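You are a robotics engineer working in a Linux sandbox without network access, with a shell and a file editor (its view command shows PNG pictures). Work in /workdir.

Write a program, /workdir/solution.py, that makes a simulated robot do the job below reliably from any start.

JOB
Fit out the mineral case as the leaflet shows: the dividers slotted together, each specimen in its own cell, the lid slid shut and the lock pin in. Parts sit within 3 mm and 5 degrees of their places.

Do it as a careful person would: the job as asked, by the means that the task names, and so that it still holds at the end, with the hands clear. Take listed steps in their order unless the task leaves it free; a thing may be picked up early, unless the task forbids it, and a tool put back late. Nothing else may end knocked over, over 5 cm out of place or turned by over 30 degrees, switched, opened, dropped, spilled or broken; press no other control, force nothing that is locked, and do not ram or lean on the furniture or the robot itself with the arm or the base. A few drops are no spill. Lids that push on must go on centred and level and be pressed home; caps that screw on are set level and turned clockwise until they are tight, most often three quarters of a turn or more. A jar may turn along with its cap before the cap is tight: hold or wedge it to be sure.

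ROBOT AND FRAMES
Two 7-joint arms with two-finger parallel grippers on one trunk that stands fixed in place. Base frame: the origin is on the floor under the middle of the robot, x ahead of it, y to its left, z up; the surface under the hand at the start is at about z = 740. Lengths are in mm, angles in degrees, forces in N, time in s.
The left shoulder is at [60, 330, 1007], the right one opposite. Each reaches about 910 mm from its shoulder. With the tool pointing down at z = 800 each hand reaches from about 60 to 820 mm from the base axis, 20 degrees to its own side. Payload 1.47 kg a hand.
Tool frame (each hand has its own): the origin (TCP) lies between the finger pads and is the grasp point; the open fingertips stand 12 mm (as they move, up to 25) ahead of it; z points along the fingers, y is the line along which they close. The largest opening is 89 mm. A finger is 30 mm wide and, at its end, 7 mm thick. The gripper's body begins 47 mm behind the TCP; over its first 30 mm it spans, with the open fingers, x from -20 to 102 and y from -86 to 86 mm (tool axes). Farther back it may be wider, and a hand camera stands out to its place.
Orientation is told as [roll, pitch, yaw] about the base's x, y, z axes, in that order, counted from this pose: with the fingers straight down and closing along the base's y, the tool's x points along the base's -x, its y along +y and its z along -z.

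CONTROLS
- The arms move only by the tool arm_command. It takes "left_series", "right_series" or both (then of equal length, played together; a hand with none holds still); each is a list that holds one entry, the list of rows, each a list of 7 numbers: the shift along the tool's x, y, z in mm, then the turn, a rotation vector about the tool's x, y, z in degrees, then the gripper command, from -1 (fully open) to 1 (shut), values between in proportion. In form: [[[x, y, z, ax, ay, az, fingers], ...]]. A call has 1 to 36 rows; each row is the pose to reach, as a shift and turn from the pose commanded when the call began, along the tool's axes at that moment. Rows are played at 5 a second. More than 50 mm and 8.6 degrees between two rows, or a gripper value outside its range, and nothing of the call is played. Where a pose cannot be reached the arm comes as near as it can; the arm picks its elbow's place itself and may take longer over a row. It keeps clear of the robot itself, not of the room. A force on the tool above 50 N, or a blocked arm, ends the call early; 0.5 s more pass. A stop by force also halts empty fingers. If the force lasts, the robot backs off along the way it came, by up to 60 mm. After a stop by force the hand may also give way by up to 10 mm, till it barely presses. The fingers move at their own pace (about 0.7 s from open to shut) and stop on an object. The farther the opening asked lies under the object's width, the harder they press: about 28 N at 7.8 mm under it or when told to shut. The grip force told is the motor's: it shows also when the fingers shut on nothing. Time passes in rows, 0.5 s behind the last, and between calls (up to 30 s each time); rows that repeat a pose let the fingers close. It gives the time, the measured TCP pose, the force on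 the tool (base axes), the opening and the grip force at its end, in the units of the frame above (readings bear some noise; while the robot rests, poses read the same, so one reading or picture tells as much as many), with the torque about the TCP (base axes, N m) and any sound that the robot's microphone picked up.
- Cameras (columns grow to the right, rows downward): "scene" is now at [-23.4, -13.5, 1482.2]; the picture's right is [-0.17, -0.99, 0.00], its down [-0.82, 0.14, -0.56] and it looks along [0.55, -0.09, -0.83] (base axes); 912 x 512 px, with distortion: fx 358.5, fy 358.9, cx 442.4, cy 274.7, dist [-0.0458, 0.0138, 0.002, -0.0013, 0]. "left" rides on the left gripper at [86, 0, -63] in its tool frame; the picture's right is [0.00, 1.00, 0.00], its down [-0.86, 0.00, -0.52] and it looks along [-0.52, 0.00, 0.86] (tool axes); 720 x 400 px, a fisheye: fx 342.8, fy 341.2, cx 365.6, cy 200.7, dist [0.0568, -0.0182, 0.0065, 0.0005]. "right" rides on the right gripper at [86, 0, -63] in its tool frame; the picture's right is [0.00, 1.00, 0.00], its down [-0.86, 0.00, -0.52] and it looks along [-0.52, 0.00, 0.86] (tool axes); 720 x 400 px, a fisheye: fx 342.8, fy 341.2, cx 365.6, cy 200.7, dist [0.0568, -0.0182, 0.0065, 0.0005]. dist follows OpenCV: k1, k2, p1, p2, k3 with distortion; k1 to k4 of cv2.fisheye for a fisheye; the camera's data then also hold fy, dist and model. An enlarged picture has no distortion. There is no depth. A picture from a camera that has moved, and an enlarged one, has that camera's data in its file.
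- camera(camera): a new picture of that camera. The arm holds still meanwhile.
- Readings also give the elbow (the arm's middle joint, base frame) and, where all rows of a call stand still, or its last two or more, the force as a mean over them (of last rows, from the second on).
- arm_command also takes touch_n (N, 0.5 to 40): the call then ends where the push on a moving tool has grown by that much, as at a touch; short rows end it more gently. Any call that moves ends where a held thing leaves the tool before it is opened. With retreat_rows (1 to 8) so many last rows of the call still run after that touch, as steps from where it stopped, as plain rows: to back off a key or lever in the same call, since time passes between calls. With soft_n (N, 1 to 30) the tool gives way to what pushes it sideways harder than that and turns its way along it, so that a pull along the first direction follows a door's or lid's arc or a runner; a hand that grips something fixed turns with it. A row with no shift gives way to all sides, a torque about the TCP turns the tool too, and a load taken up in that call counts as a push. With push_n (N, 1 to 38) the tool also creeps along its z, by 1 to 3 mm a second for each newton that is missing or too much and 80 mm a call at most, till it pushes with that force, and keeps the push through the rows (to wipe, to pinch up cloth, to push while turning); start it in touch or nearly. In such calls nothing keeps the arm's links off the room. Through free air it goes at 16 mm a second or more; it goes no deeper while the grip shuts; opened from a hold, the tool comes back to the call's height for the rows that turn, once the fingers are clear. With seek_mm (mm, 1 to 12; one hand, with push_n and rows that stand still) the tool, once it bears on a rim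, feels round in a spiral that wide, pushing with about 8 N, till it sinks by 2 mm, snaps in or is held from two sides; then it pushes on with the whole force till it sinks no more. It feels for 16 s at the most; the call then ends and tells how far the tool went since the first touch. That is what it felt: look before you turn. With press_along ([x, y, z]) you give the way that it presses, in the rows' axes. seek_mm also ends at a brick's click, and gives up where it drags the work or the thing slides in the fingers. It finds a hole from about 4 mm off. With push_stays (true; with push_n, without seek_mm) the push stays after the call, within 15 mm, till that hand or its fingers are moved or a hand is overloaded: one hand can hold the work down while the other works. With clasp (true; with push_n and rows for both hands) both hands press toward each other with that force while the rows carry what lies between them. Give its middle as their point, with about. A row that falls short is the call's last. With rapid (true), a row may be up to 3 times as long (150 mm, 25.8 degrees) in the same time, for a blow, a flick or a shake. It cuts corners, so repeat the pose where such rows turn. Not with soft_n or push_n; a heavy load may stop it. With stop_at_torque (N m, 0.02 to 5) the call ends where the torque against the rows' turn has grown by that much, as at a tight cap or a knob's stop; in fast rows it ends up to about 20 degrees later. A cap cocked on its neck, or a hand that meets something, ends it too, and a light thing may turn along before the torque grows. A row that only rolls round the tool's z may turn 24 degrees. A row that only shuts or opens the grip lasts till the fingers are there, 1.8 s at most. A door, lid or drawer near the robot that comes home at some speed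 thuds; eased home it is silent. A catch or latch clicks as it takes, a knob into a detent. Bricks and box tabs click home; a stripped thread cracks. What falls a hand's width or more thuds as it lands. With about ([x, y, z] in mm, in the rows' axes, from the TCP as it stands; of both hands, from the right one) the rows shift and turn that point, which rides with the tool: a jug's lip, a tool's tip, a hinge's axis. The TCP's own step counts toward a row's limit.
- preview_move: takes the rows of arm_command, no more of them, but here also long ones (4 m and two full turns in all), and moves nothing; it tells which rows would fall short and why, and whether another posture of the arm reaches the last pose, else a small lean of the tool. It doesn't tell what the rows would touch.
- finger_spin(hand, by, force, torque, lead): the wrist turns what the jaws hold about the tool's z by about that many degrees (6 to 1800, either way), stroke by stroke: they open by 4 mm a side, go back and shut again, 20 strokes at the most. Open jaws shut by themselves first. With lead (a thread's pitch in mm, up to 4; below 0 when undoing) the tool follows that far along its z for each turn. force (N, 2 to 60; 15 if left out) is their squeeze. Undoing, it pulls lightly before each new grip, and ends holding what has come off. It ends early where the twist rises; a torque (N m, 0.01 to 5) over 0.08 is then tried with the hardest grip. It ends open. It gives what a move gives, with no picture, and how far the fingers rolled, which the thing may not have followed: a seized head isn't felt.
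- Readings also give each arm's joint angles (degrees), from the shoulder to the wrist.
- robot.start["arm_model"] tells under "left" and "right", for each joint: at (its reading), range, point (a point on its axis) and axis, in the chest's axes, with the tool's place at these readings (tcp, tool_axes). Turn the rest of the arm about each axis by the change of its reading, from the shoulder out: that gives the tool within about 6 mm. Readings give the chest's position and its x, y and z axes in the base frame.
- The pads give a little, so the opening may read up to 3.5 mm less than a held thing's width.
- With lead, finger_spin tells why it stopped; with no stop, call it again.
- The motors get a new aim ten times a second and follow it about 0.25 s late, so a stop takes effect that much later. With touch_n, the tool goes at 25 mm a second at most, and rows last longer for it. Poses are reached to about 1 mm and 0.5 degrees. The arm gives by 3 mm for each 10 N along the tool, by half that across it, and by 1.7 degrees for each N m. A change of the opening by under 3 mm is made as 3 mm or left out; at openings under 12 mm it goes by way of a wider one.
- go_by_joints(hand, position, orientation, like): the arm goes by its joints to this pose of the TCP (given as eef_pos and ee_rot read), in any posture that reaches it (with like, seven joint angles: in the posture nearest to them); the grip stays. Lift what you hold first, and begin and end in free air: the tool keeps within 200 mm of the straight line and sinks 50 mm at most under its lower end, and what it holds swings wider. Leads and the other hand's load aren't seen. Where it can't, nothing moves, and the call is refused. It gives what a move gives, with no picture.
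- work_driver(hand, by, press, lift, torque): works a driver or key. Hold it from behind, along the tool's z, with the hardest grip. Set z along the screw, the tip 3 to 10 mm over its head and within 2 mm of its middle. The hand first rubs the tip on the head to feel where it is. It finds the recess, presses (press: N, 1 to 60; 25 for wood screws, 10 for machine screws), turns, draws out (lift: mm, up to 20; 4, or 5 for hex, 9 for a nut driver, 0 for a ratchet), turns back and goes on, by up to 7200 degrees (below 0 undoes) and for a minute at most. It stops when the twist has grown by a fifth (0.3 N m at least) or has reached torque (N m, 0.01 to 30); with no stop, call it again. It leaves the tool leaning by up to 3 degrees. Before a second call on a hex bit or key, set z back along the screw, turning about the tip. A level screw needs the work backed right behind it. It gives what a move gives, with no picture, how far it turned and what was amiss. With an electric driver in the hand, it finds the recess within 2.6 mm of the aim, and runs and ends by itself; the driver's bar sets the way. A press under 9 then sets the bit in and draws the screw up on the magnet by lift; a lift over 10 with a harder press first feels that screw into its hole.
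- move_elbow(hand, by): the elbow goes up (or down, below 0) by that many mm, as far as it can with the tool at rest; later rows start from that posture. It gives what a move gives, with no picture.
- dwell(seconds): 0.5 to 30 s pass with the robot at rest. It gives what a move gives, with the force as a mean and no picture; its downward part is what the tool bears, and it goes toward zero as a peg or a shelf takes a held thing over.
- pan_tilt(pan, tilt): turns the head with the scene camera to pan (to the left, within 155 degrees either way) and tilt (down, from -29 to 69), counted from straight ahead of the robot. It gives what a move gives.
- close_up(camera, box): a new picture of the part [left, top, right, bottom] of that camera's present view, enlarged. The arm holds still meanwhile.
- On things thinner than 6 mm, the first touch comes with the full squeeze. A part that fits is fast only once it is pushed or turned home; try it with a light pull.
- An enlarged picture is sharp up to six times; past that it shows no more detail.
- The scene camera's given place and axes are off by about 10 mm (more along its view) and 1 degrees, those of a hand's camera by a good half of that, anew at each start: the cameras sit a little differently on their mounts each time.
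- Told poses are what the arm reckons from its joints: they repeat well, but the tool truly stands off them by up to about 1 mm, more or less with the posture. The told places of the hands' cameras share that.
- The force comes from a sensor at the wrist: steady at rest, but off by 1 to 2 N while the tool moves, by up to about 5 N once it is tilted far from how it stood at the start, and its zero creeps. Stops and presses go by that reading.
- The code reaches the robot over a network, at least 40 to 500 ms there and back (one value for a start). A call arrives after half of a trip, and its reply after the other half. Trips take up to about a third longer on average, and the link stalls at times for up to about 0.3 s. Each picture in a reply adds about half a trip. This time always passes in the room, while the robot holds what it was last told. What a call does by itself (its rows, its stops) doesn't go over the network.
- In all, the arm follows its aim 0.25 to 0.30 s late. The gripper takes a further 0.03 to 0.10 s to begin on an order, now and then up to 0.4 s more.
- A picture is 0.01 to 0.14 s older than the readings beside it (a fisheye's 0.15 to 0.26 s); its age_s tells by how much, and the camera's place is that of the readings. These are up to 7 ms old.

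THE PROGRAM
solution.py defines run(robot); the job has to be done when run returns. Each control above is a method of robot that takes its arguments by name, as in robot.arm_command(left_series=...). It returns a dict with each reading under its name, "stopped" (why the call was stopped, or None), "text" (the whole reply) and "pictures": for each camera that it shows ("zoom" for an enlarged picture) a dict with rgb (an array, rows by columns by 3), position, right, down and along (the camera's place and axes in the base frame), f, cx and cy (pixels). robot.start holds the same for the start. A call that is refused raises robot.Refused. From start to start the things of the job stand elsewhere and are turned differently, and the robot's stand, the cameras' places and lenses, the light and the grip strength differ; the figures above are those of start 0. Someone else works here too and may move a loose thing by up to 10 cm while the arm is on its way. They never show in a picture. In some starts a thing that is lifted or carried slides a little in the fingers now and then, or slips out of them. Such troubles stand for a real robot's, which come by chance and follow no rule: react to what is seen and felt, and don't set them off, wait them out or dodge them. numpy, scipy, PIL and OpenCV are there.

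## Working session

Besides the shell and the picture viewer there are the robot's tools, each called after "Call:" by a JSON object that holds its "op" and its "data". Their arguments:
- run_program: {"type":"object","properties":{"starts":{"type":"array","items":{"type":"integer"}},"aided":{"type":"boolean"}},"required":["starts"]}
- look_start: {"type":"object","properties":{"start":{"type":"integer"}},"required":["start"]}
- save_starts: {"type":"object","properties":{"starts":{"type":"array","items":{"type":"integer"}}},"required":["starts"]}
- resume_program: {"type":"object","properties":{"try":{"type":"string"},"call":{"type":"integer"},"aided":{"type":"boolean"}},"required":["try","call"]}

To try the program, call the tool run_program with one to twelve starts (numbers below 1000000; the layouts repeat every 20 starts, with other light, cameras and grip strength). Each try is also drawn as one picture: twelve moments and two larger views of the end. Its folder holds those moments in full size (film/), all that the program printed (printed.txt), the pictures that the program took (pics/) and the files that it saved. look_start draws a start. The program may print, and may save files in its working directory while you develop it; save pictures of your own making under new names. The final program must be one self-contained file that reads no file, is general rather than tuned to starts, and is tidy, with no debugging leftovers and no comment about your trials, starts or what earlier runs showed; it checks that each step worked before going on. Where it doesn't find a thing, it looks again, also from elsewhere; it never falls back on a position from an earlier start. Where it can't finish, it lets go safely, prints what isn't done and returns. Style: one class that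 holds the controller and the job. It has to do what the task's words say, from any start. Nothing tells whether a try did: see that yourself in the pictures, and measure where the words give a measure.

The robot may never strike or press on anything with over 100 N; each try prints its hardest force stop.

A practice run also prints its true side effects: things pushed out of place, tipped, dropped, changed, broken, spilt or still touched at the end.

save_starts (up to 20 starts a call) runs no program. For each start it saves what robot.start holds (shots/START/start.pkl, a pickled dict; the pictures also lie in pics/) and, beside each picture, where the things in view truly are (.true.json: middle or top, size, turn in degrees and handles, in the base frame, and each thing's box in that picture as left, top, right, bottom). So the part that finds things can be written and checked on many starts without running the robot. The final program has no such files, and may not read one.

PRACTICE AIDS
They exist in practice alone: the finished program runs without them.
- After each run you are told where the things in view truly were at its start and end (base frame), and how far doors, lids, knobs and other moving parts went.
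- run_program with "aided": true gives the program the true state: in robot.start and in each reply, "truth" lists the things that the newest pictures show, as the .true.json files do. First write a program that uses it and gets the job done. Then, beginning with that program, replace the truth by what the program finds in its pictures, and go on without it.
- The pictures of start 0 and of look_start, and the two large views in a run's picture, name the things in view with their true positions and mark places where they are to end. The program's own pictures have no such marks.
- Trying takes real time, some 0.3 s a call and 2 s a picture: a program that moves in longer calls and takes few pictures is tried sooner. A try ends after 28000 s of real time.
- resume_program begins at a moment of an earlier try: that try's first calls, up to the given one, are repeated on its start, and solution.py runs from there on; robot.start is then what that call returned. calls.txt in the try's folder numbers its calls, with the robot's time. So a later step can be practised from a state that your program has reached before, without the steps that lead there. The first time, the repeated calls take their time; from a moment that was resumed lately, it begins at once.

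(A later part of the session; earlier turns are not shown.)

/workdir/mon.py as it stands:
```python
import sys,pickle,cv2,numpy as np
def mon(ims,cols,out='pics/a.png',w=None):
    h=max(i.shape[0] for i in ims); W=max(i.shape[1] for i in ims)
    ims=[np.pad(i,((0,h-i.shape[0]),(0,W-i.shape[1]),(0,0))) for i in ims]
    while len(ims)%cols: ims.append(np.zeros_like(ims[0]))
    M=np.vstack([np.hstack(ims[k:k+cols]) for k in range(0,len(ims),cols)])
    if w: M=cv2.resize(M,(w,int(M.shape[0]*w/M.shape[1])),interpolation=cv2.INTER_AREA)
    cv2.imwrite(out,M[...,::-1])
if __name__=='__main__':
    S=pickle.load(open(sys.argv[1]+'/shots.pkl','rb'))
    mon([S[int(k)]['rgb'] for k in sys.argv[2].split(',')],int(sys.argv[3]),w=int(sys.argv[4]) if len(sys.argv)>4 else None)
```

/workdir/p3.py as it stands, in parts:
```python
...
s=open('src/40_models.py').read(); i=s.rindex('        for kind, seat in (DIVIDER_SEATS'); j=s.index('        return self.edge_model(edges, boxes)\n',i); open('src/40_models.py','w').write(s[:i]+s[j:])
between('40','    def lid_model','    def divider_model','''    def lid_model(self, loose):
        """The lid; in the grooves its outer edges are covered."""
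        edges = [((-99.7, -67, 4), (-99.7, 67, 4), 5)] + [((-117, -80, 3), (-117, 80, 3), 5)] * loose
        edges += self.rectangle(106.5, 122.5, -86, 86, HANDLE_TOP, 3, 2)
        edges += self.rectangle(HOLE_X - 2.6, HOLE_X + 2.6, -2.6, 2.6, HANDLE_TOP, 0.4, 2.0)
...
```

```bash
cd /workdir; python3 -c "
import cv2
from mon import mon
mon([cv2.imread('runs/057_start82/pics/%s.png'%n)[...,::-1] for n in ('584_zoom','580_scene','577_zoom','565_zoom')],2,w=1500)"; cat src/25_hands.py; sed -n 330,600p src/80_job.py
```

```text
    # ---------------------------------------------------------------- what the hands can do, and doing it

    def usable(self, hand, pose, spare=0.0):
        """Whether the arm reaches this pose with its elbow up, and the hand stays off the cards."""
        wrist = apply(pose, (0, 0, -WRIST_BACK)) - SHOULDER[hand]
        along = wrist @ pose[:3, 2]
        stretch = np.hypot(along, norm(wrist - along * pose[:3, 2]) - WRIST_SIDE)
        return (STRETCH[0] + spare < stretch < STRETCH[1] - spare
                and abs(self.roll(hand, pose)) < ROLL_LIMIT - spare / 2.0
                and self.clear_of_cards(apply(pose, HAND), 5.0 + spare))

    def choose(self, options, poses, hands=tuple(SHOULDER), spare=0.0):
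        """The first grip with which a hand can hold a part at all these poses, and that hand."""
        for grip in options:
            for hand in hands:
                if all(self.usable(hand, pose @ grip, spare) for pose in poses):
                    return hand, grip
        return None

    def stand_off(self, hand, pose, distance):
        """The pose that far back along the fingers, drawn toward the shoulder if it is out of reach."""
        inward = apply(rot("z", self.bearing(hand, pose)), (-10, 0, 0))
        poses = [shift(*inward * steps) @ pose @ shift(0, 0, -distance) for steps in range(5)]
        return next((pose for pose in poses if self.usable(hand, pose)), poses[0])

    def viewpoint(self, hand, point, distance, turn=0.0, side=0.0, back=0.0):
        """A pose from which the hand's camera sees the point; the tool leans if the point is far."""
        target = shift(*point)
        for lean in (0, 10, 20, 30, 40, -15):
            pose = (target @ tool_at(0, 0, 0, 180.0 + self.bearing(hand, target), lean)
                    @ rot("z", turn) @ shift(back, side, -distance))
            if self.usable(hand, pose):
                return pose
        return None

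    def park(self):
        """Takes the working arm out of the scene camera's view of the table."""
        if self.active:
            self.travel(self.active, HOME[self.active][0], CRUISE)
            self.go_by_joints(self.active, *PARKED[self.active])
            self.active = None

    def use(self, hand):
        """One arm works at a time; the other one is parked."""
        if hand != self.active:
            self.park()
            self.map_table()
            self.go_by_joints(hand, *HOME[hand])
            self.active = hand

    def go(self, hand, pose, gap=None):
        """Takes the empty hand there; if the straight way is too far out, by way of its home."""
        self.use(hand)
        if not self.travel(hand, pose, CRUISE, gap):
            self.travel(hand, HOME[hand][0], CRUISE)
            self.require(self.travel(hand, pose, CRUISE), f"the {hand} hand did not get there")

    def grasp(self, hand, pose, widths, opening, slack=3.0, asides=(0.0,)):
        """Comes in along the fingers and shuts them on something within these widths.
        If they touch too early, they try again by these steps to the side."""
        short = self.feel(hand, pose, 5.0, 4.0)
        for aside in asides:
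            if short >= slack:
                self.move(hand, pose @ shift(0, aside, -short - 4.0))
                short = self.feel(hand, pose @ shift(0, aside, 0), 6.0)
        self.require_clear(hand, short < slack)
        if short > 0.1:
            self.move(hand, self.aim[hand] @ shift(0, 0, -1))
        self.shut(hand, widths, opening)

    def require_clear(self, hand, clear):
        """If the fingertips have met something, their place is noted, so that the next grip avoids it."""
        if not clear:
            half, tip = self.gap(hand) / 2.0 + 9.0, self.fingertip(self.gap(hand))
            self.bumps.append((self.aim[hand], [(-15, 15, -half, half, tip - 2.0, tip + 2.0)]))
            raise RuntimeError("the fingers met something on their way down")

    def shut(self, hand, widths, opening):
        self.require(widths[0] < self.set_gap(hand, 0.0) < widths[1], "the fingers missed it")
        self.load = SimpleNamespace(origin=self.aim[hand], opening=opening)

    def lift(self, hand, height=25.0):
        self.require(self.move(hand, shift(0, 0, height) @ self.aim[hand], stride=7.0), "it was lost as it was lifted")

    def carry(self, hand, pose, height=CRUISE):
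        self.require(self.travel(hand, pose, height, stride=30.0) and self.gap(hand) > 1.5, "it was lost on the way")

    def release(self, hand, gap, retreat=60.0):
        self.set_gap(hand, gap)
        self.load = None
        start = self.aim[hand]
        self.play(hand, self.between(start, start @ shift(0, 0, -24), 8.0)
                  + self.between(start @ shift(0, 0, -24), start @ shift(0, 0, -retreat), 25.0))

    def set_down(self, hand, pose):
        """Carries the load to this pose of the tool and leaves it there, if it bears on the table.
        What a leaning hand holds hangs lower, so that hand goes higher."""
        self.carry(hand, pose @ shift(0, 0, -45), CRUISE + max(tilt_of(pose), tilt_of(self.aim[hand])))
        self.feel(hand, pose @ shift(0, 0, -8), 4.0, 4.0)
        self.require(self.feel(hand, shift(0, 0, -2) @ pose, 3.0) < 20.0, "its place on the table is taken")
        self.release(hand, self.load.opening)


    def shut_lid(self, viewers):
        """Pushes the lid home unless it is. Returns its pose as one of these hands then sees it."""
        for _ in range(4):
            lid, out = self.sight_lid(viewers)
            if out < 1.2:
                return lid
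            choice = self.choose(LID_GRIPS, [lid, self.case @ shift(0, 0, LEDGE)])
            self.require(choice, "the lid's handle is out of reach")
            hand, grip = choice
            self.go(hand, lid @ grip @ shift(0, 0, -40), 36.0)
            self.grasp(hand, lid @ grip, (11.0, 19.0), 36.0)
            self.load = None
            self.feel(hand, self.case @ shift(-3.0, 0, LEDGE) @ grip, 12.0, 4.0)
            self.release(hand, 36.0)
        raise RuntimeError("the lid does not shut")

    def enter_lid(self):
        """Takes the lid by its handle, leads its nose into the grooves and slides it along them."""
        hand, _, _ = self.approach("lid", lambda pose: self.choose(LID_GRIPS, [pose]), 36.0, 150.0)
        self.locate_case(hand)
        self.bring_case(self.closable)
        hand, grip, pose = self.approach(
            "lid", lambda pose: self.choose(LID_GRIPS, [pose, *self.lid_way(self.case)]), 36.0, 150.0)
        self.grasp(hand, pose @ grip, (11.0, 19.0), 36.0)
        self.lift(hand, 25.0 + 3.0 * tilt_of(pose))

        def nose_at(x, y, z, dip, skew):
            return self.case @ flat(x, y, LEDGE + z, skew) @ rot("y", -dip) @ shift(-LID_NOSE, 0, 0) @ grip

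        ready = shift(0, 0, 20) @ nose_at(*LID_ENTRY[0])
        if abs(self.roll(hand, ready) - self.roll(hand, self.aim[hand])) > 40.0:
            for end in (self.aim[hand], ready):
                self.carry(hand, flat(420.0, SHOULDER[hand][1], CRUISE, 180.0 - self.roll(hand, end) - yaw_of(grip))
                           @ shift(*-grip[:3, 3]) @ grip)
        self.carry(hand, ready)
        view = self.look(hand)
        grip = inv(self.held_lid(view, view.tool @ inv(grip))) @ view.tool
        free = self.force(hand)
        for point in LID_ENTRY:
            force, tries = (4.0, 1) if point[0] > 60 else (7.0, 3)
            stride = 3.0 if point[0] > 90 else 4.0
            arrived = any(self.feel(hand, nose_at(*point), force, stride) < 3.0 for _ in range(tries))
            if not arrived or (self.force(hand) - free) @ self.case[:3, 0] > 0.6 * force:
                if self.gap(hand) > 1.5:
                    self.move(hand, self.case @ shift(135.0 - LID_NOSE, 0, LEDGE + 1.0) @ grip, stride=6.0)
                self.lid_on = self.gap(hand) < 1.5 and point[0] < 80
                raise RuntimeError("the lid does not run in its grooves")
        self.load, self.lid_on, self.loose["lid"] = None, True, []
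        self.feel(hand, nose_at(LID_NOSE - 2.5, 0.0, 0.6, 0.0, 0.0), 8.0)
        self.release(hand, 36.0)

    def held_lid(self, view, pose):
        handle = shift(HOLE_X, 0.0, 10.0)
        starts = [(0, y, z, roll, 0, 0) for roll in (0, 2, -2, 4, -4, 6, -6) for z in (0, -3, -6) for y in (0, 3, -3)]
        fits = [self.track(self.models["lid"], pose @ handle @ nudge(start) @ inv(handle), [view],
                           (1, 3, 3, 0, 0.1, 0.1), 1.5, handle[:3, 3]) for start in starts]
        return max(fits, key=lambda fit: fit.score - 0.02 * norm(step_of(inv(pose) @ fit.pose))).pose

    def sight_lid(self, hands):
        """Finds the case again, and returns the pose of the lid in its grooves and how far it stands out."""
        lid = self.case @ shift(0, 0, LEDGE)
        choice = self.choose(grips(HOLE_X - 30.0, 0, 140.0, (180, 90, 270, 0)), [lid], hands)
        self.require(choice, "the lid is out of sight")
        hand, above = choice
        self.go(hand, lid @ above, FULL_GAP)
        view = self.look(hand)
        fit = self.find(self.case_model(), [view], self.case, 15.0, (-2, -1, 0, 1, 2), 1.0, spread=FLAT_ON_TABLE)
        self.require(fit.score > 0.5, "the case is not where it was")
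        self.case = flat(*fit.pose[:2, 3], TABLE, yaw_of(fit.pose))
        fit = self.find(self.models["lid in grooves"], [view], fit.pose @ shift(110, 0, LEDGE), (115.0, 3.0), (0,),
                        1.0, 6, (10, 1, 0, 0, 0, 0.5))
        self.require(fit.score > 0.5, "the lid is not seen in its grooves")
        return flat(*fit.pose[:2, 3], TABLE + LEDGE, yaw_of(fit.pose)), apply(inv(self.case), fit.pose[:3, 3])[0]

    def can_lean(self, hand, pin, spare=0.0):
        """Whether the hand can take the leaning grip on the pin, with the lean across its forearm."""
        pose = pin @ LEANING_PIN_GRIP
        return self.usable(hand, pose, spare) and 45.0 + spare < abs(self.roll(hand, pose)) < 135.0 - spare

    def lock_lid(self):
        if not self.pin_in:
            self.insert_pin()
        above = self.press_pin()
        self.pin_in = above > -5.0
        self.require(abs(above) < 2.5, "the pin is not home")
        self.require(self.sight_lid([self.active])[1] < 3.0, "the lid is not shut")

    def insert_pin(self):
        """The pin lies flat and has to end upright, so it is gripped with the tool leaning by about
        half a right angle, and put in with the tool leaning the other way."""
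        self.survey()
        hand = next((hand for hand in SHOULDER if self.can_lean(hand, self.case @ PIN_SEAT)), None)
        self.require(hand, "the lock's hole is out of reach")
        seat = self.shut_lid([hand]) @ shift(0, 0, -LEDGE) @ PIN_SEAT
        pose = self.lay_pin_ready(hand)
        goal = pose @ LEANING_PIN_GRIP
        self.go(hand, shift(0, 0, 60) @ goal, 32.0)
        self.feel(hand, shift(0, 0, 12) @ goal, 5.0, 4.0)
        self.require_clear(hand, self.feel(hand, shift(0, 0, -8) @ goal, 3.0, 2.0) < 16.0)
        self.move(hand, shift(0, 0, 1) @ self.aim[hand])
        self.shut(hand, (10.0, 16.0), 32.0)
        view = self.look(hand, apply(pose, corners((-30, 40), (-30, 30))))
        fit = self.track(self.models["pin"], pose, [view])
        self.require(fit.score > 0.5, "the pin is not seen in the fingers")
        held = inv(view.tool) @ fit.pose
        self.lift(hand)
        self.carry(hand, shift(0, 0, PIN_SHAFT + 30.0) @ seat @ inv(held))
        self.move(hand, shift(0, 0, PIN_SHAFT + 5.0) @ seat @ inv(held))
        view = self.look(hand, apply(seat, corners((-45, 15), (-30, 30))))
        held = inv(view.tool) @ self.track(self.models["pin"], view.tool @ held, [view], (5, 2, 0, 0, 0, 3), 4.0).pose
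        for miss in [0.0] + [radius * 1j ** quarter for radius in (2.0, 2.5 + 2.5j, 4.5) for quarter in range(4)]:
            goal = seat @ shift(0, miss.imag, miss.real) @ inv(held)
            self.move(hand, shift(0, 0, PIN_SHAFT + 4.0) @ goal)
            if self.feel(hand, shift(0, 0, 12) @ goal, 4.0, 2.0) < 6.0:
                break
            self.move(hand, shift(0, 0, 6) @ self.aim[hand])
        else:
            raise RuntimeError("the pin does not find its hole")
        self.require(self.gap(hand) > 1.5, "it was lost on the way")
        self.release(hand, 24.0)
        self.pin_in = True

    def lay_pin_ready(self, hand):
        """Lays the pin where that hand has room to take it with the leaning grip, unless it lies so."""
        def ready(pose, spare):
            behind = self.lattice(pose, np.arange(-180.0, -35.0, 10.0), np.arange(-70.0, 71.0, 10.0))
            return (self.can_lean(hand, pose, spare) and not self.map_at(self.occupied, behind).any()
                    and not self.hindrance(shift(0, 0, 3) @ pose @ LEANING_PIN_GRIP, 32.0, things))

        def plan(pose):
            return self.choose(PIN_GRIPS, [pose], [hand]) or self.choose(PIN_GRIPS, [pose])

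        def opening(grip):
            return 26.0 + 26.0 * abs(grip[0, 1])

        for _ in range(4):
            taker, grip, pose = self.approach("pin", plan, 32.0, 75.0)
            things = self.obstacles() + self.bumps
            if taker == hand and ready(pose, 0.0):
                return pose
            grip = min((option for option in [grip] + CRAMPED_PIN_GRIPS if self.usable(taker, pose @ option)),
                       key=lambda option: self.hindrance(pose @ option, opening(option), things), default=grip)
            places = [flat(x, y, TABLE + 7.0, self.bearing(hand, shift(x, y, 0)) + turn)
                      for x, y, _ in self.free_spots(pose[:3, 3], 50.0) for turn in (-90, 90)]
            suitable = (place for strict in (True, False) for place in places
                        if (not strict or ready(place, 25.0)) and self.usable(taker, place @ grip, 10.0)
                        and self.choose(PIN_GRIPS, [place], [hand], 25.0))
            place = next(suitable, None)
            self.require(place is not None, "there is no room to take the pin up")
            self.go(taker, pose @ grip @ shift(0, 0, -75), opening(grip))
            self.grasp(taker, pose @ grip, (3.0, opening(grip) - 6.0), opening(grip) + 6.0, 14.0)
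            self.lift(taker)
            self.set_down(taker, place @ grip)
            self.loose["pin"] = [place]
        raise RuntimeError("the pin does not stay where it is laid")

    def topple_pin(self, hand, view, pose):
        """If the pin has landed on its head about there, the shut fingers push it over."""
        fit = self.find(self.models["pin on its head"], [view], pose @ shift(0, 0, -7), 35.0, (0,), 1.0,
                        spread=(10, 10, 0, 0, 0, 0))
        strokes = [[fit.pose @ grip @ shift(side, y, 0) for y in (-20, 20)] for side in (0, 10, -10)
                   for grip in grips(0, 0, 34, range(0, 360, 15)) if self.usable(hand, fit.pose @ grip)]
        if fit.score > 0.7 and strokes:
            things = self.obstacles()
            start, end = min(strokes, key=lambda stroke: sum(self.hindrance(at, 0.0, things) for at in stroke))
            self.go(hand, start @ shift(0, 0, -60), 0.0)
            self.move(hand, start, end, stride=4.0, touch_n=5.0)
            self.move(hand, self.aim[hand] @ shift(0, 0, -60))

    def press_pin(self):
        """Presses where the pin's head belongs with the shut fingers. Returns how far it then stands
        above its place; if there is no pin, that is below zero."""
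        top = grips(HOLE_X, 0, LEDGE + HANDLE_TOP + PIN_HEAD + 3.0, (180, 90, 270, 0))
        choice = self.choose(top, [self.case], sorted(SHOULDER, key=lambda hand: hand != self.active))
        self.require(choice, "the pin's head is out of reach")
        hand, goal = choice[0], self.case @ choice[1]
        self.go(hand, shift(0, 0, 30) @ goal, 0.0)
        above = self.feel(hand, shift(0, 0, -7) @ goal, 6.0) - 7.0
        if above > 1.5:
            self.feel(hand, shift(0, 0, -12) @ goal, 30.0)
            self.move(hand, shift(0, 0, 5) @ self.aim[hand])
            above = self.feel(hand, shift(0, 0, -7) @ goal, 6.0) - 7.0
        self.move(hand, shift(0, 0, 50) @ goal)
        return above

    # ---------------------------------------------------------------- the job

    def note_slip(self, hand, origin, here):
        """Notes where to look for the sought part, which the hand has lost between these two poses."""
        back = (origin - here)[:2, 3]
        point = np.r_[here[:2, 3] + back * min(0.5, 60.0 / (norm(back) + 1.0)), TABLE]
        self.slips[self.sought] = SimpleNamespace(hand=hand, point=point, turn=yaw_of(here) - yaw_of(origin),
                                                  origin=origin, loose=dict(self.loose), occupied=self.occupied,
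                                                  searches=0, tries=0, left_for=None)

    @staticmethod
    def search_is_due(slip, tries):
        """After so many rescues that have failed, the ordinary search has its turn before the next one."""
        due, slip.tries = divmod(slip.tries, tries)
        return due > 0

    def let_go(self):
        """Puts back what the working hand still holds, or notes where it was lost, and draws the hand clear.
        A divider that is put back may fall over, so it counts as lost."""
        hand, load = self.active, self.load
        if hand is None:
            return
        if load and self.grip[hand] == 0.0 and self.gap(hand) > 1.5:
            try:
                self.set_down(hand, load.origin)
                if self.sought not in DIVIDER_LENGTH:
                    return
            except RuntimeError as trouble:
                print(f"It could not be put back: {trouble}.")
        if load:
            self.note_slip(hand, load.origin, self.aim[hand])
        self.release(hand, self.grip[hand] or self.gap(hand) + 8.0)

    def attempt(self, step, *arguments):
        """Does a step; after trouble it lets go, looks at the table anew and tries again."""
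        for number in range(12):
            try:
                if number and step != self.prepare:
                    self.survey()
                    for name in CELLS.keys() & self.slips.keys():
                        self.recover_specimen(name)
                step(*arguments)
                self.bumps, self.tried = [], []
                return True
            except (RuntimeError, ValueError, LookupError, self.robot.Refused) as trouble:
                print(f"{step.__name__}{arguments}: {trouble}.")
                self.let_go()
        return False

    def run(self):
        steps = [("finding the case", self.prepare)]
        steps += [(f"divider {number + 1}", self.seat_divider, number) for number in range(len(DIVIDER_SEATS))]
        steps += [(name, self.place_specimen, name) for name in CELLS]
        steps += [("the lid", self.slide_lid), ("the pin", self.lock_lid)]
        while steps and self.attempt(*steps[0][1:]):
            steps.pop(0)
        if not self.attempt(self.park):
            steps.append(("taking the hands clear",))
        print("Not done: " + ", ".join(step[0] for step in steps) if steps else "The case is fitted out and locked.")


def run(robot):
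    MineralCaseJob(robot).run()
```

View /workdir/pics/a.png

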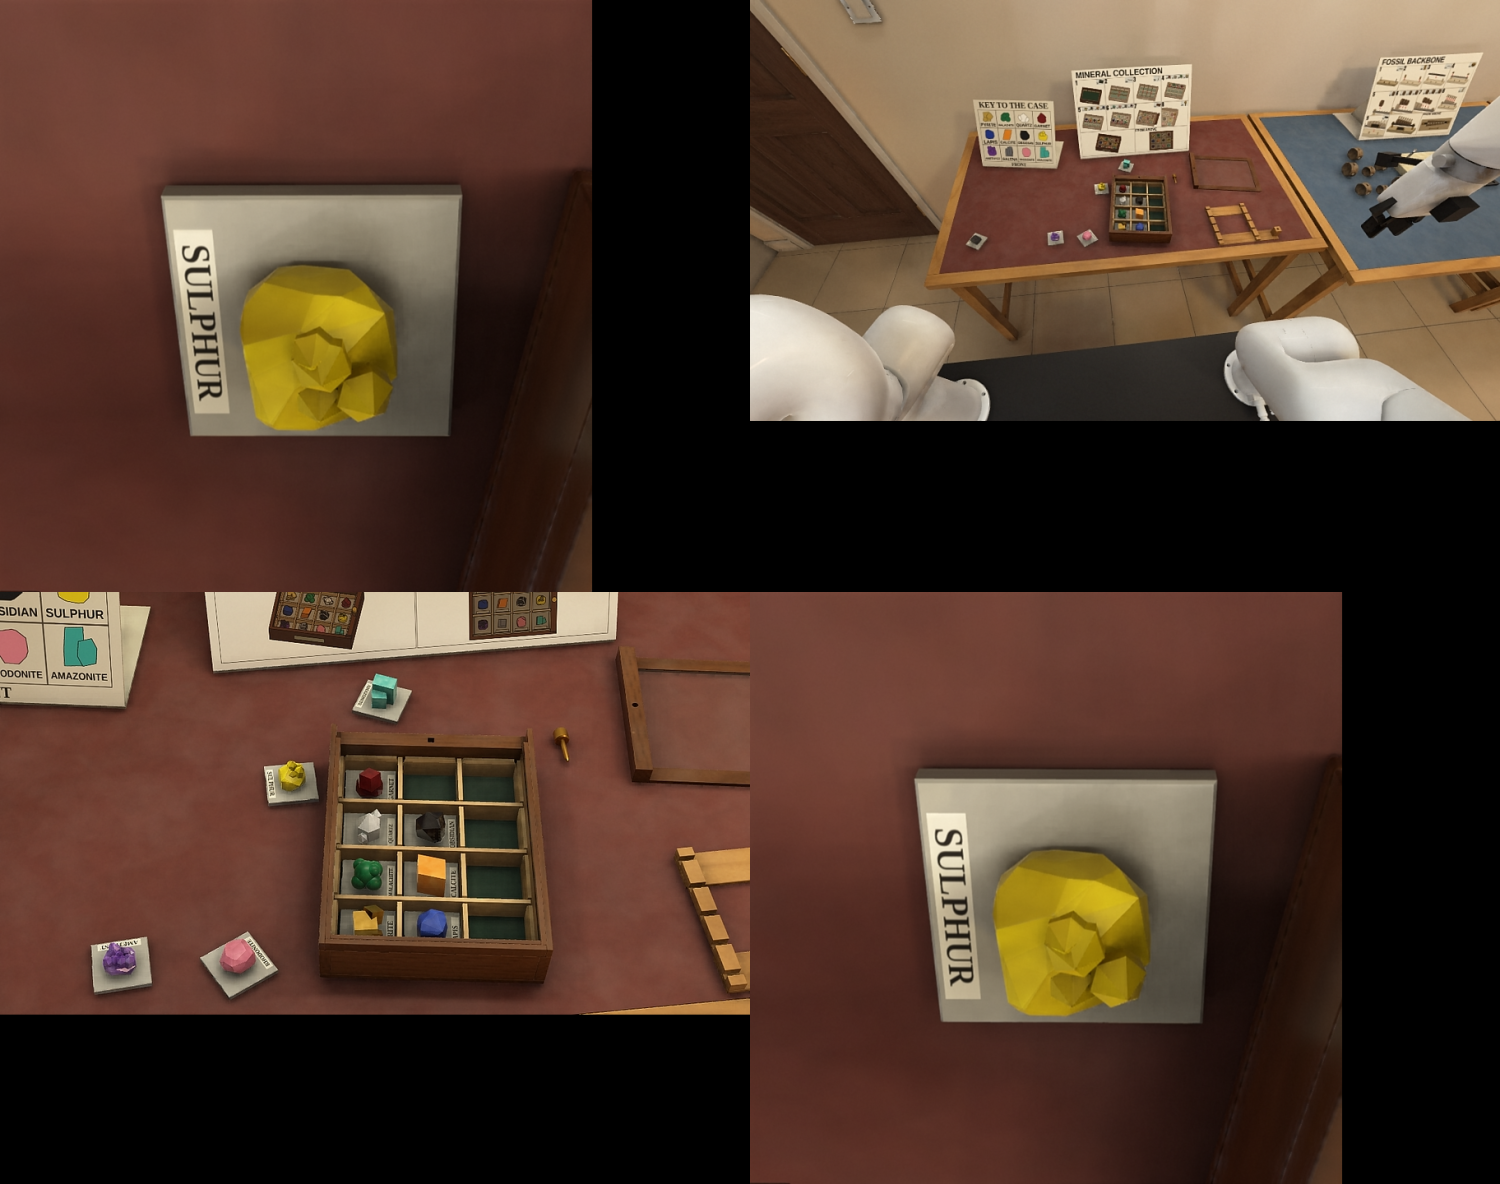

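```bash
cd /workdir; cat src/70_case.py; sed -n 1,122p src/40_models.py
```

```text
    # ---------------------------------------------------------------- the case

    def prepare(self):
        """Finds the case, calibrates all three cameras on it and surveys the table."""
        for hand in reversed(SHOULDER):
            self.go_by_joints(hand, *PARKED[hand])
        self.active = None
        self.robot.pan_tilt(pan=-6.0, tilt=54.0)
        self.lens["scene"] = self.robot.camera(camera="scene")["pictures"]["scene"]
        model = self.case_model()
        found = self.search(model, self.table_views(), flat(520.0, -100.0, TABLE, 0.0), (300.0, 500.0),
                            np.arange(0, 180, 2), 2.5, 3, 120.0)
        for pose in (candidate.pose @ rot("z", turn) for candidate in found for turn in (180, 0, 180, 0)):
            self.case = pose
            if self.calibrate("right"):
                break
        else:
            raise RuntimeError("the case is nowhere to be seen")
        self.require(self.calibrate("left") or self.calibrate("left"), "the left camera does not see the case")
        self.park()
        view = self.look("scene", apply(self.case, CASE_OUTLINE), 30.0)
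        fit = self.sight_case(view, self.case, 50.0, (-20, -10, 0, 10, 20))
        self.require(fit.score > 0.5, "the scene camera does not see the case")
        self.adjust_camera("scene", model, self.case, [(view, fit)], (0, 0, 0, 0, 0, 0), (10, 10, 15, 1, 1, 1, 0.3))
        self.survey()

    def sight_case(self, view, pose, span, heights):
        """The case as a camera sees it whose place is not yet known exactly."""
        return max((self.find(self.case_model(), [view], pose @ shift(0, 0, height), span, np.arange(-4, 4.1, 1),
                              1.5, 4, NEARLY_LEVEL) for height in heights), key=lambda fit: fit.score)

    def lacks_hole(self, view, case):
        """The case's ends are much alike, but only one has the lock's dark hole."""
        rgb, shown = self.sample(view, self.lattice(case, HOLE_X + np.array([-1.5, 0.0, 1.5]), [-6.5, 0.0, 6.5], LEDGE))
        before, middle, after = rgb.sum(-1) + 10.0
        return shown.all() and (middle > 0.72 * np.minimum(before, after)).all()

    def calibrate(self, hand):
        """Looks at the case from five sides and corrects the hand's camera so that they agree."""
        self.use(hand)
        model, case, sightings = self.case_model(), self.case, []
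        for distance, turn, side in ((200, 0, -60), (200, 0, 60), (160, 80, 0), (160, -80, 0), (130, 0, 0)):
            if (pose := self.viewpoint(hand, case[:3, 3], distance, turn, side)) is None:
                continue
            if not self.travel(hand, pose, CRUISE, FULL_GAP) and norm((self.aim[hand] - pose)[:3, 3]) > 40.0:
                continue
            view = self.look(hand, apply(case, 1.2 * CASE_OUTLINE + (0, 0, RIM)))
            if sightings:
                fit = self.sight_case(view, case, 30.0, (-1.5, 1.5))
            else:
                rough = self.search(model, [view], case, 110.0, np.arange(-4, 4.1, 2), 2.5)[0].pose
                fit = self.sight_case(view, rough, 25.0, np.arange(-18.0, 18.1, 4.5))
            if fit.score > 0.6 and not self.lacks_hole(view, fit.pose):
                case = flat(*fit.pose[:3, 3], yaw_of(fit.pose))
                sightings.append((view, fit))
            elif not sightings:
                return False
        if len(sightings) < 4:
            return False
        self.case = flat(*case[:2, 3], TABLE, yaw_of(case))
        for _ in range(2):
            self.case = self.adjust_camera(hand, model, self.case, sightings,
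                                           (30, 30, 0, 0, 0, 5), (6, 6, 6, 1, 1, 1, 1))
            sightings = [(view, self.track(model, self.case, [view], (1, 1, 1, 0.3, 0.3, 0.3), 1.5))
                         for view, _ in sightings]
        if all(fit.score > 0.6 and norm(step_of(inv(self.case) @ fit.pose)) < 2.5 for _, fit in sightings):
            return True
        self.correction[hand] = np.zeros(7)
        return False

    def refit_case(self, view):
        """Follows a small shift of the case. Tells whether the view shows it there."""
        model = self.case_model(True)
        fit = max((self.track(model, self.case @ shift(*start), [view], FLAT_ON_TABLE, 2.5)
                   for start in corners((0, -3.5, 3.5), (0, -3.5, 3.5))),
                  key=lambda fit: fit.score - 0.005 * norm((fit.pose - self.case)[:2, 3]))
        if fit.score > 0.5:
            self.case = flat(*fit.pose[:2, 3], TABLE, yaw_of(fit.pose))
        return fit.score > 0.5

    def locate_case(self, hand):
        """Looks from high up for a case that has been shifted."""
        pose = self.viewpoint(hand, self.case[:3, 3], 210.0)
        self.require(pose is not None, "the case is out of sight")
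        self.go(hand, pose)
        fit = self.find(self.case_model(), [self.look(hand)], self.case, 120.0, np.arange(-30, 31, 2), 2.0)
        self.require(fit.score > 0.5, "the case is not where it was")
        self.case = fit.pose

    def bring_case(self, suitable):
        """Slides the case over the felt, if need be, till it stands where suitable(case, spare) holds."""
        for _ in range(8):
            if suitable(self.case, 0.0):
                return
            self.survey()
            path = self.plan_slide(suitable)
            swept = np.any([self.area(pose, 135.0, 105.0) for pose in path[2:]], 0)
            in_the_way = [name for name, area in self.specimen_areas().items()
                          if (area & swept & ~self.area(self.case, 140.0, 110.0)).any()]
            for name in in_the_way:
                hand, grip, pose = self.approach(name, lambda pose: self.choose(SPECIMEN_GRIPS, [pose]), 46.0, 65.0)
                self.relay(name, hand, grip, pose, swept)
            self.slide_case(path)
        raise RuntimeError("the case could not be brought within reach")

    def plan_slide(self, suitable):
        """The cheapest path to a suitable pose, in steps of 10 mm and 6 degrees. It keeps to bare
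        felt, but at a price it crosses specimens, which can be moved, and the strip that the case hides."""
        own = self.area(self.case, 140.0, 110.0)
        eye = np.array(self.lens["scene"]["position"])
        shadow = shift(*(self.case[:2, 3] - eye[:2]) * RIM / (eye[2] - TABLE - RIM), 0.0) @ self.case
        doubtful = np.any([self.area(shadow, 148.0, 115.0) & (self.to_cards > 50.0),
                           *self.specimen_areas().values()], 0)
        fixed = self.occupied & ~own & ~ndimage.binary_dilation(doubtful, iterations=2)
        turns, steps = np.arange(-180.0, 181.0, 6.0), np.arange(-300.0, 301.0, 10.0)
        places = self.lattice(shift(*self.case[:3, 3]), steps, steps)
        reach = np.arange(-170.0, 171.0, 5.0)
        cost = []
        for turn in turns:
            local = self.lattice(rot("z", -yaw_of(self.case) - turn), reach, reach)
            footprint = ((abs(local[..., 0]) < 132.0) & (abs(local[..., 1]) < 101.0)).astype(np.float32)
            blocked, hindered = (self.map_at(cv2.filter2D(layer.astype(np.float32), -1, footprint), places) > 0.5
                                 for layer in (fixed, doubtful & ~own))
            cost.append(1.0 + 10.0 * hindered + 1e4 * blocked)
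        cost = np.array(cost)
        index = np.arange(cost.size).reshape(cost.shape)
        first, second = (np.concatenate([np.delete(index, end, axis).ravel() for axis in range(3)]) for end in (-1, 0))
        graph = csr_matrix((cost.flat[first] + cost.flat[second], (first, second)), (cost.size, cost.size))
        distance, before = csgraph.dijkstra(graph, False, cost.size // 2, True, limit=5e3)

        def state(node):
            turn, row, column = np.unravel_index(node, cost.shape)
            return np.r_[places[row, column], yaw_of(self.case) + turns[turn]]

        goals = index[::2, ::2, ::2][np.isfinite(distance).reshape(cost.shape)[::2, ::2, ::2]]
        nearest = goals[np.argsort(distance[goals])]
        nodes = [next((node for node in nearest if suitable(flat(*state(node)), 15.0)), None)]
        self.require(nodes[0] is not None, "there is no room to slide the case to")
        while before[nodes[0]] >= 0:
            nodes.insert(0, before[nodes[0]])
        states = np.pad([state(node) for node in nodes], ((1, 1), (0, 0)), "edge")
        return [flat(*smooth) for smooth in ndimage.uniform_filter1d(states, 3, 0, mode="nearest")]

    def slide_case(self, path):
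        """Pinches a wall and takes the case along the path for as long as that grip can follow."""
        def steps(option):
            hand, grip = option
            return next((k for k, pose in enumerate(path) if not self.usable(hand, pose @ grip, 3.0)), len(path))

        hand, grip = max(((hand, grip) for hand in SHOULDER for grip in WALL_GRIPS), key=steps)
        path = path[:steps((hand, grip))]
        self.require(len(path) > 2, "no wall of the case is within reach")
        self.go(hand, self.case @ grip @ shift(0, 0, -70), 25.0)
        view = self.look(hand)
        fit = self.find(self.case_model(), [view], self.case, 10.0, (-2, -1, 0, 1, 2), 1.0)
        self.require(fit.score > 0.5, "the case is not where it was")
        self.grasp(hand, fit.pose @ grip, (4.0, 13.0), 25.0)
        self.load = None
        arrived = self.move(hand, *(pose @ grip for pose in path), stride=7.0, turn=3.0)
        self.case = self.aim[hand] @ inv(grip)
        self.case = flat(*self.case[:2, 3], TABLE, yaw_of(self.case))
        self.release(hand, 25.0)
        self.locate_case(hand)
        self.require(arrived, "the case stuck on its way")

    def fillable(self, case, spare):
        """Whether the right hand reaches all cells."""
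        return all(self.choose(SQUARE_GRIPS, [case @ cell], ["right"], spare) for cell in CELLS.values())

    def lid_way(self, case):
        return [case @ shift(x, 0.0, LEDGE) for x in (240.0, 120.0, 0.0)]

    def closable(self, case, spare):
        """Whether a hand can take the lid from where it lies and slide it in, and the pin can follow."""
        outline = apply(case, corners((122.5, 240.0, 365.0), (-86, 86), LEDGE))
        front = MAP_X[np.argmin(self.occupied.all(0))]
        return (outline[:, 0].min() > front - 60.0 + spare and self.clear_of_cards(outline, 20.0 + spare)
                and any(self.can_lean(hand, case @ PIN_SEAT, spare) for hand in SHOULDER)
                and any(self.choose([grip], self.loose["lid"][:1], [hand])
                        and self.choose([grip], self.lid_way(case), [hand], spare)
                        for grip in LID_GRIPS for hand in SHOULDER))

    def align(self, hand, seat, held, height, measure):
        """Carries the load to that height over its seat in the case and finds both again.
        measure(view, pose) tells the load's true pose. Returns its pose in the tool's frame."""
        for _ in range(3):
            self.carry(hand, shift(0, 0, height) @ self.case @ seat @ inv(held))
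            view = self.look(hand, apply(self.aim[hand], [(92, 0, 11), (-50, 0, 11), (20, 80, 40), (20, -80, 40)]), 0.0)
            if self.refit_case(view):
                return inv(view.tool) @ measure(view, view.tool @ held)
            self.locate_case(hand)
        raise RuntimeError("the case is not to be seen under the hand")

    # ---------------------------------------------------------------- edge models of the parts

    @staticmethod
    def edge_model(edges, boxes, shade=None, symmetry=720.0):
        """Samples edges (start, end, spacing, and perhaps the side from which alone it counts).
        With a shade, the part is taken to be the brighter side in it, which lies to the
        left of each edge as seen from above. The symmetry is the turn about x after which it looks the same."""
        points, along, facing = [], [], []
        for start, end, spacing, *side in edges:
            start, way = np.array(start, float), np.subtract(end, start)
            count = max(1, round(norm(way) / spacing))
            points.append(start + np.outer((np.arange(count) + 0.5) / count, way))
            along += [way / norm(way)] * count
            facing += [side[0] if side else np.zeros(3)] * count
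        return SimpleNamespace(points=np.vstack(points), along=np.array(along), facing=np.array(facing),
                               boxes=boxes, shade=shade, symmetry=symmetry)

    @staticmethod
    def outline(edges, bottom):
        """Turns top edges into the silhouette of a slab: where its side shows, the bottom edge counts."""
        both = []
        for start, end, spacing in edges:
            outward = np.cross(np.subtract(end, start), (0, 0, 1))
            both += [(start, end, spacing, -outward), ((*start[:2], bottom), (*end[:2], bottom), spacing, outward)]
        return both

    @staticmethod
    def rectangle(x0, x1, y0, y1, z, spacing, inset=0.0):
        return [((x0 + inset, y0, z), (x1 - inset, y0, z), spacing),
                ((x1, y0 + inset, z), (x1, y1 - inset, z), spacing),
                ((x1 - inset, y1, z), (x0 + inset, y1, z), spacing),
                ((x0, y1 - inset, z), (x0, y0 + inset, z), spacing)]

    def case_model(self, fine=False):
        """The case with what has been put into it so far; the fine one also has what shows only from near."""
        top = FLOOR + DIVIDER_HEIGHT
        edges = [((-122.5, -89, RIM), (-122.5, 89, RIM), 5), ((-113.5, -80, RIM), (-113.5, 80, RIM), 5)]
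        boxes = [(-122.5, -113.5, -92, 92, 0, RIM), (106.5, 122.5, -92, 92, 0, LEDGE)]
        for side in (-1, 1):
            edges += [((-120, side * 92, RIM), (120, side * 92, RIM), 5),
                      ((-111, side * 83, RIM), (102, side * 83, RIM), 5)]
            boxes += [(-122.5, 122.5, side * 83, side * 92, 0, LEDGE), (-122.5, 122.5, side * 87, side * 92, 0, RIM),
                      (-122.5, 105, side * 83, side * 92, 46, RIM)]
        for kind, seat in DIVIDER_SEATS[:self.seated]:
            half = DIVIDER_LENGTH[kind] / 2.0
            edges += [(apply(seat, (x - 20, y, DIVIDER_HEIGHT)), apply(seat, (x + 20, y, DIVIDER_HEIGHT)), 8)
                      for x in np.arange(28.0 - half, half, PITCH) for y in (-2, 2)]
            boxes.append(apply(seat, [(-half, -2, 0), (half, 2, DIVIDER_HEIGHT)]).T.ravel())
        if fine:
            edges += [((-117.5, -85, RIM), (-117.5, 85, RIM), 5)]
            edges += [((-115, y, RIM), (102, y, RIM), 5) for y in (-87, 87)]
            for kind, seat in DIVIDER_SEATS[self.seated:]:
                edges += [(apply(seat, (x, y, 1)), apply(seat, (x, y, 14)), 1.0)
                          for x in np.array([-1, 1]) * (DIVIDER_LENGTH[kind] / 2.0 - 3.0) for y in (-2.35, 2.35)]
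        if self.lid_on:
            return self.edge_model(edges, boxes + [(106.5, 122.5, -86, 86, LEDGE, LEDGE + HANDLE_TOP)])
        edges += [((x, -80, LEDGE), (x, 80, LEDGE), 4) for x in (106.5, 122.5)]
        edges += self.rectangle(HOLE_X - 2.8, HOLE_X + 2.8, -2.8, 2.8, LEDGE, 1.2, 1.0)
        for name, cell in CELLS.items():
            x, y = cell[:2, 3]
            if name in self.filled:
                boxes += [(x - 25, x + 25, y - 25, y + 25, 0, FLOOR + BASE_TOP),
                          (x - 14, x + 14, y - 12, y + 16, 0, 35)]
            for turn in (0, 90, 180, 270):
                side = flat(x, y, 0.0, turn)
                beyond = apply(side, (PITCH, 0, 0))
                if abs(beyond[0] - GRID_X) > 100 or abs(beyond[1]) > 80:
                    edges += [(apply(side, (out, -19, z)), apply(side, (out, 19, z)), 5)
                              for out, z in ((25, FLOOR), (29, top))]
                    boxes.append(apply(side, [(25, -25, 0), (29, 25, top - 4)]).T.ravel())
        return self.edge_model(edges, boxes)

    def lid_model(self, loose):
        """The lid; in the grooves its outer edges are covered."""
        edges = [((-99.7, -67, 4), (-99.7, 67, 4), 5)] + [((-117, -80, 3), (-117, 80, 3), 5)] * loose
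        edges += self.rectangle(106.5, 122.5, -86, 86, HANDLE_TOP, 3, 2)
        edges += self.rectangle(HOLE_X - 2.6, HOLE_X + 2.6, -2.6, 2.6, HANDLE_TOP, 0.4, 2.0)
        edges += [((-98, y, 4), (104, y, 4), 5) for y in [-69.3, 69.3] + [-86, 86] * loose]
        return self.edge_model(edges, [(106.5, 122.5, -86, 86, 0, HANDLE_TOP)])

    def divider_model(self, kind):
        half, top = DIVIDER_LENGTH[kind] / 2.0, DIVIDER_HEIGHT
        stops = [-half, -58, -50, -4, 4, 50, 58, half] if kind == "long" else [-half, half]
        edges = []
        for start, end in zip(stops[::2], stops[1::2]):
            edges += [((start + 1, -2, top), (end - 1, -2, top), 3), ((end - 1, 2, top), (start + 1, 2, top), 3)]
            for x, side in ((start, -1), (end, 1)):
                edges.append(((x, -0.8 * side, top), (x, 0.8 * side, top), 0.2 if abs(x) == half else 0.5))
        return self.edge_model(edges, [(-half, half, -2, 2, 0, top)], shade=SHADES["wood on red"])

    def bar_model(self, kind):
        """A divider as a plain flat bar about its middle, for one that may lie on any side."""
        half = np.array([DIVIDER_LENGTH[kind], DIVIDER_HEIGHT, 4.0]) / 2.0
        edges = [(half * np.roll((-1, a, b), axis), half * np.roll((1, a, b), axis), spacing)
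                 for axis, spacing in enumerate((5.0, 1.5, 1.5)) for a in (-1, 1) for b in (-1, 1)]
        return self.edge_model(edges, [np.c_[-half, half].ravel()])

    def plate_model(self):
        """A specimen's base about its middle, for one that may lie on any side."""
        edges = self.outline(self.rectangle(-23.5, 23.5, -23.5, 23.5, 2.0, 1.8, 1.0), -2.0)
        return self.edge_model(edges, [], SHADES["white"], symmetry=180.0)

    def specimen_model(self, with_label):
        edges = self.outline(self.rectangle(-23.5, 23.5, -23.5, 23.5, BASE_TOP, 1.2, 1.0), 2.0)
        if with_label:
            label = self.rectangle(-18.0, 18.0, -22.1, -15.9, BASE_TOP + 0.5, 0.0, 0.7)
            edges += [(start, end, spacing) for (start, end, _), spacing in zip(label, (2.0, 0.3, 2.0, 0.3))]
        return self.edge_model(edges, [(-12, 12, -12, 12, BASE_TOP, 26)], shade=SHADES["white"])

    def pin_model(self):
        profile = [(-14.8, 0.0), (-14.0, 3.5), (-12.0, 7.0), (-0.5, 7.0),
                   (0.5, 2.25), (23.5, 2.25), (27.5, 1.0), (27.6, 0.0)]
        edges = []
        for (x0, r0), (x1, r1), spacing in zip(profile, profile[1:], (2, 2, 0.7, 2, 0.8, 0.5, 0.4)):
            edges += [((x0, -r0, 0), (x1, -r1, 0), spacing), ((x1, r1, 0), (x0, r0, 0), spacing)]
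        return self.edge_model(edges, [], shade=SHADES["brass"], symmetry=1.0)

    def collar_model(self):
        """The underside of the pin's head, as it shows when the pin stands on its head."""
        ring = [apply(rot("z", turn), (7.0, 0.0, PIN_HEAD)) for turn in range(0, 361, 20)]
        return self.edge_model([(start, end, 0.5) for start, end in zip(ring, ring[1:])], [], SHADES["brass"])
```

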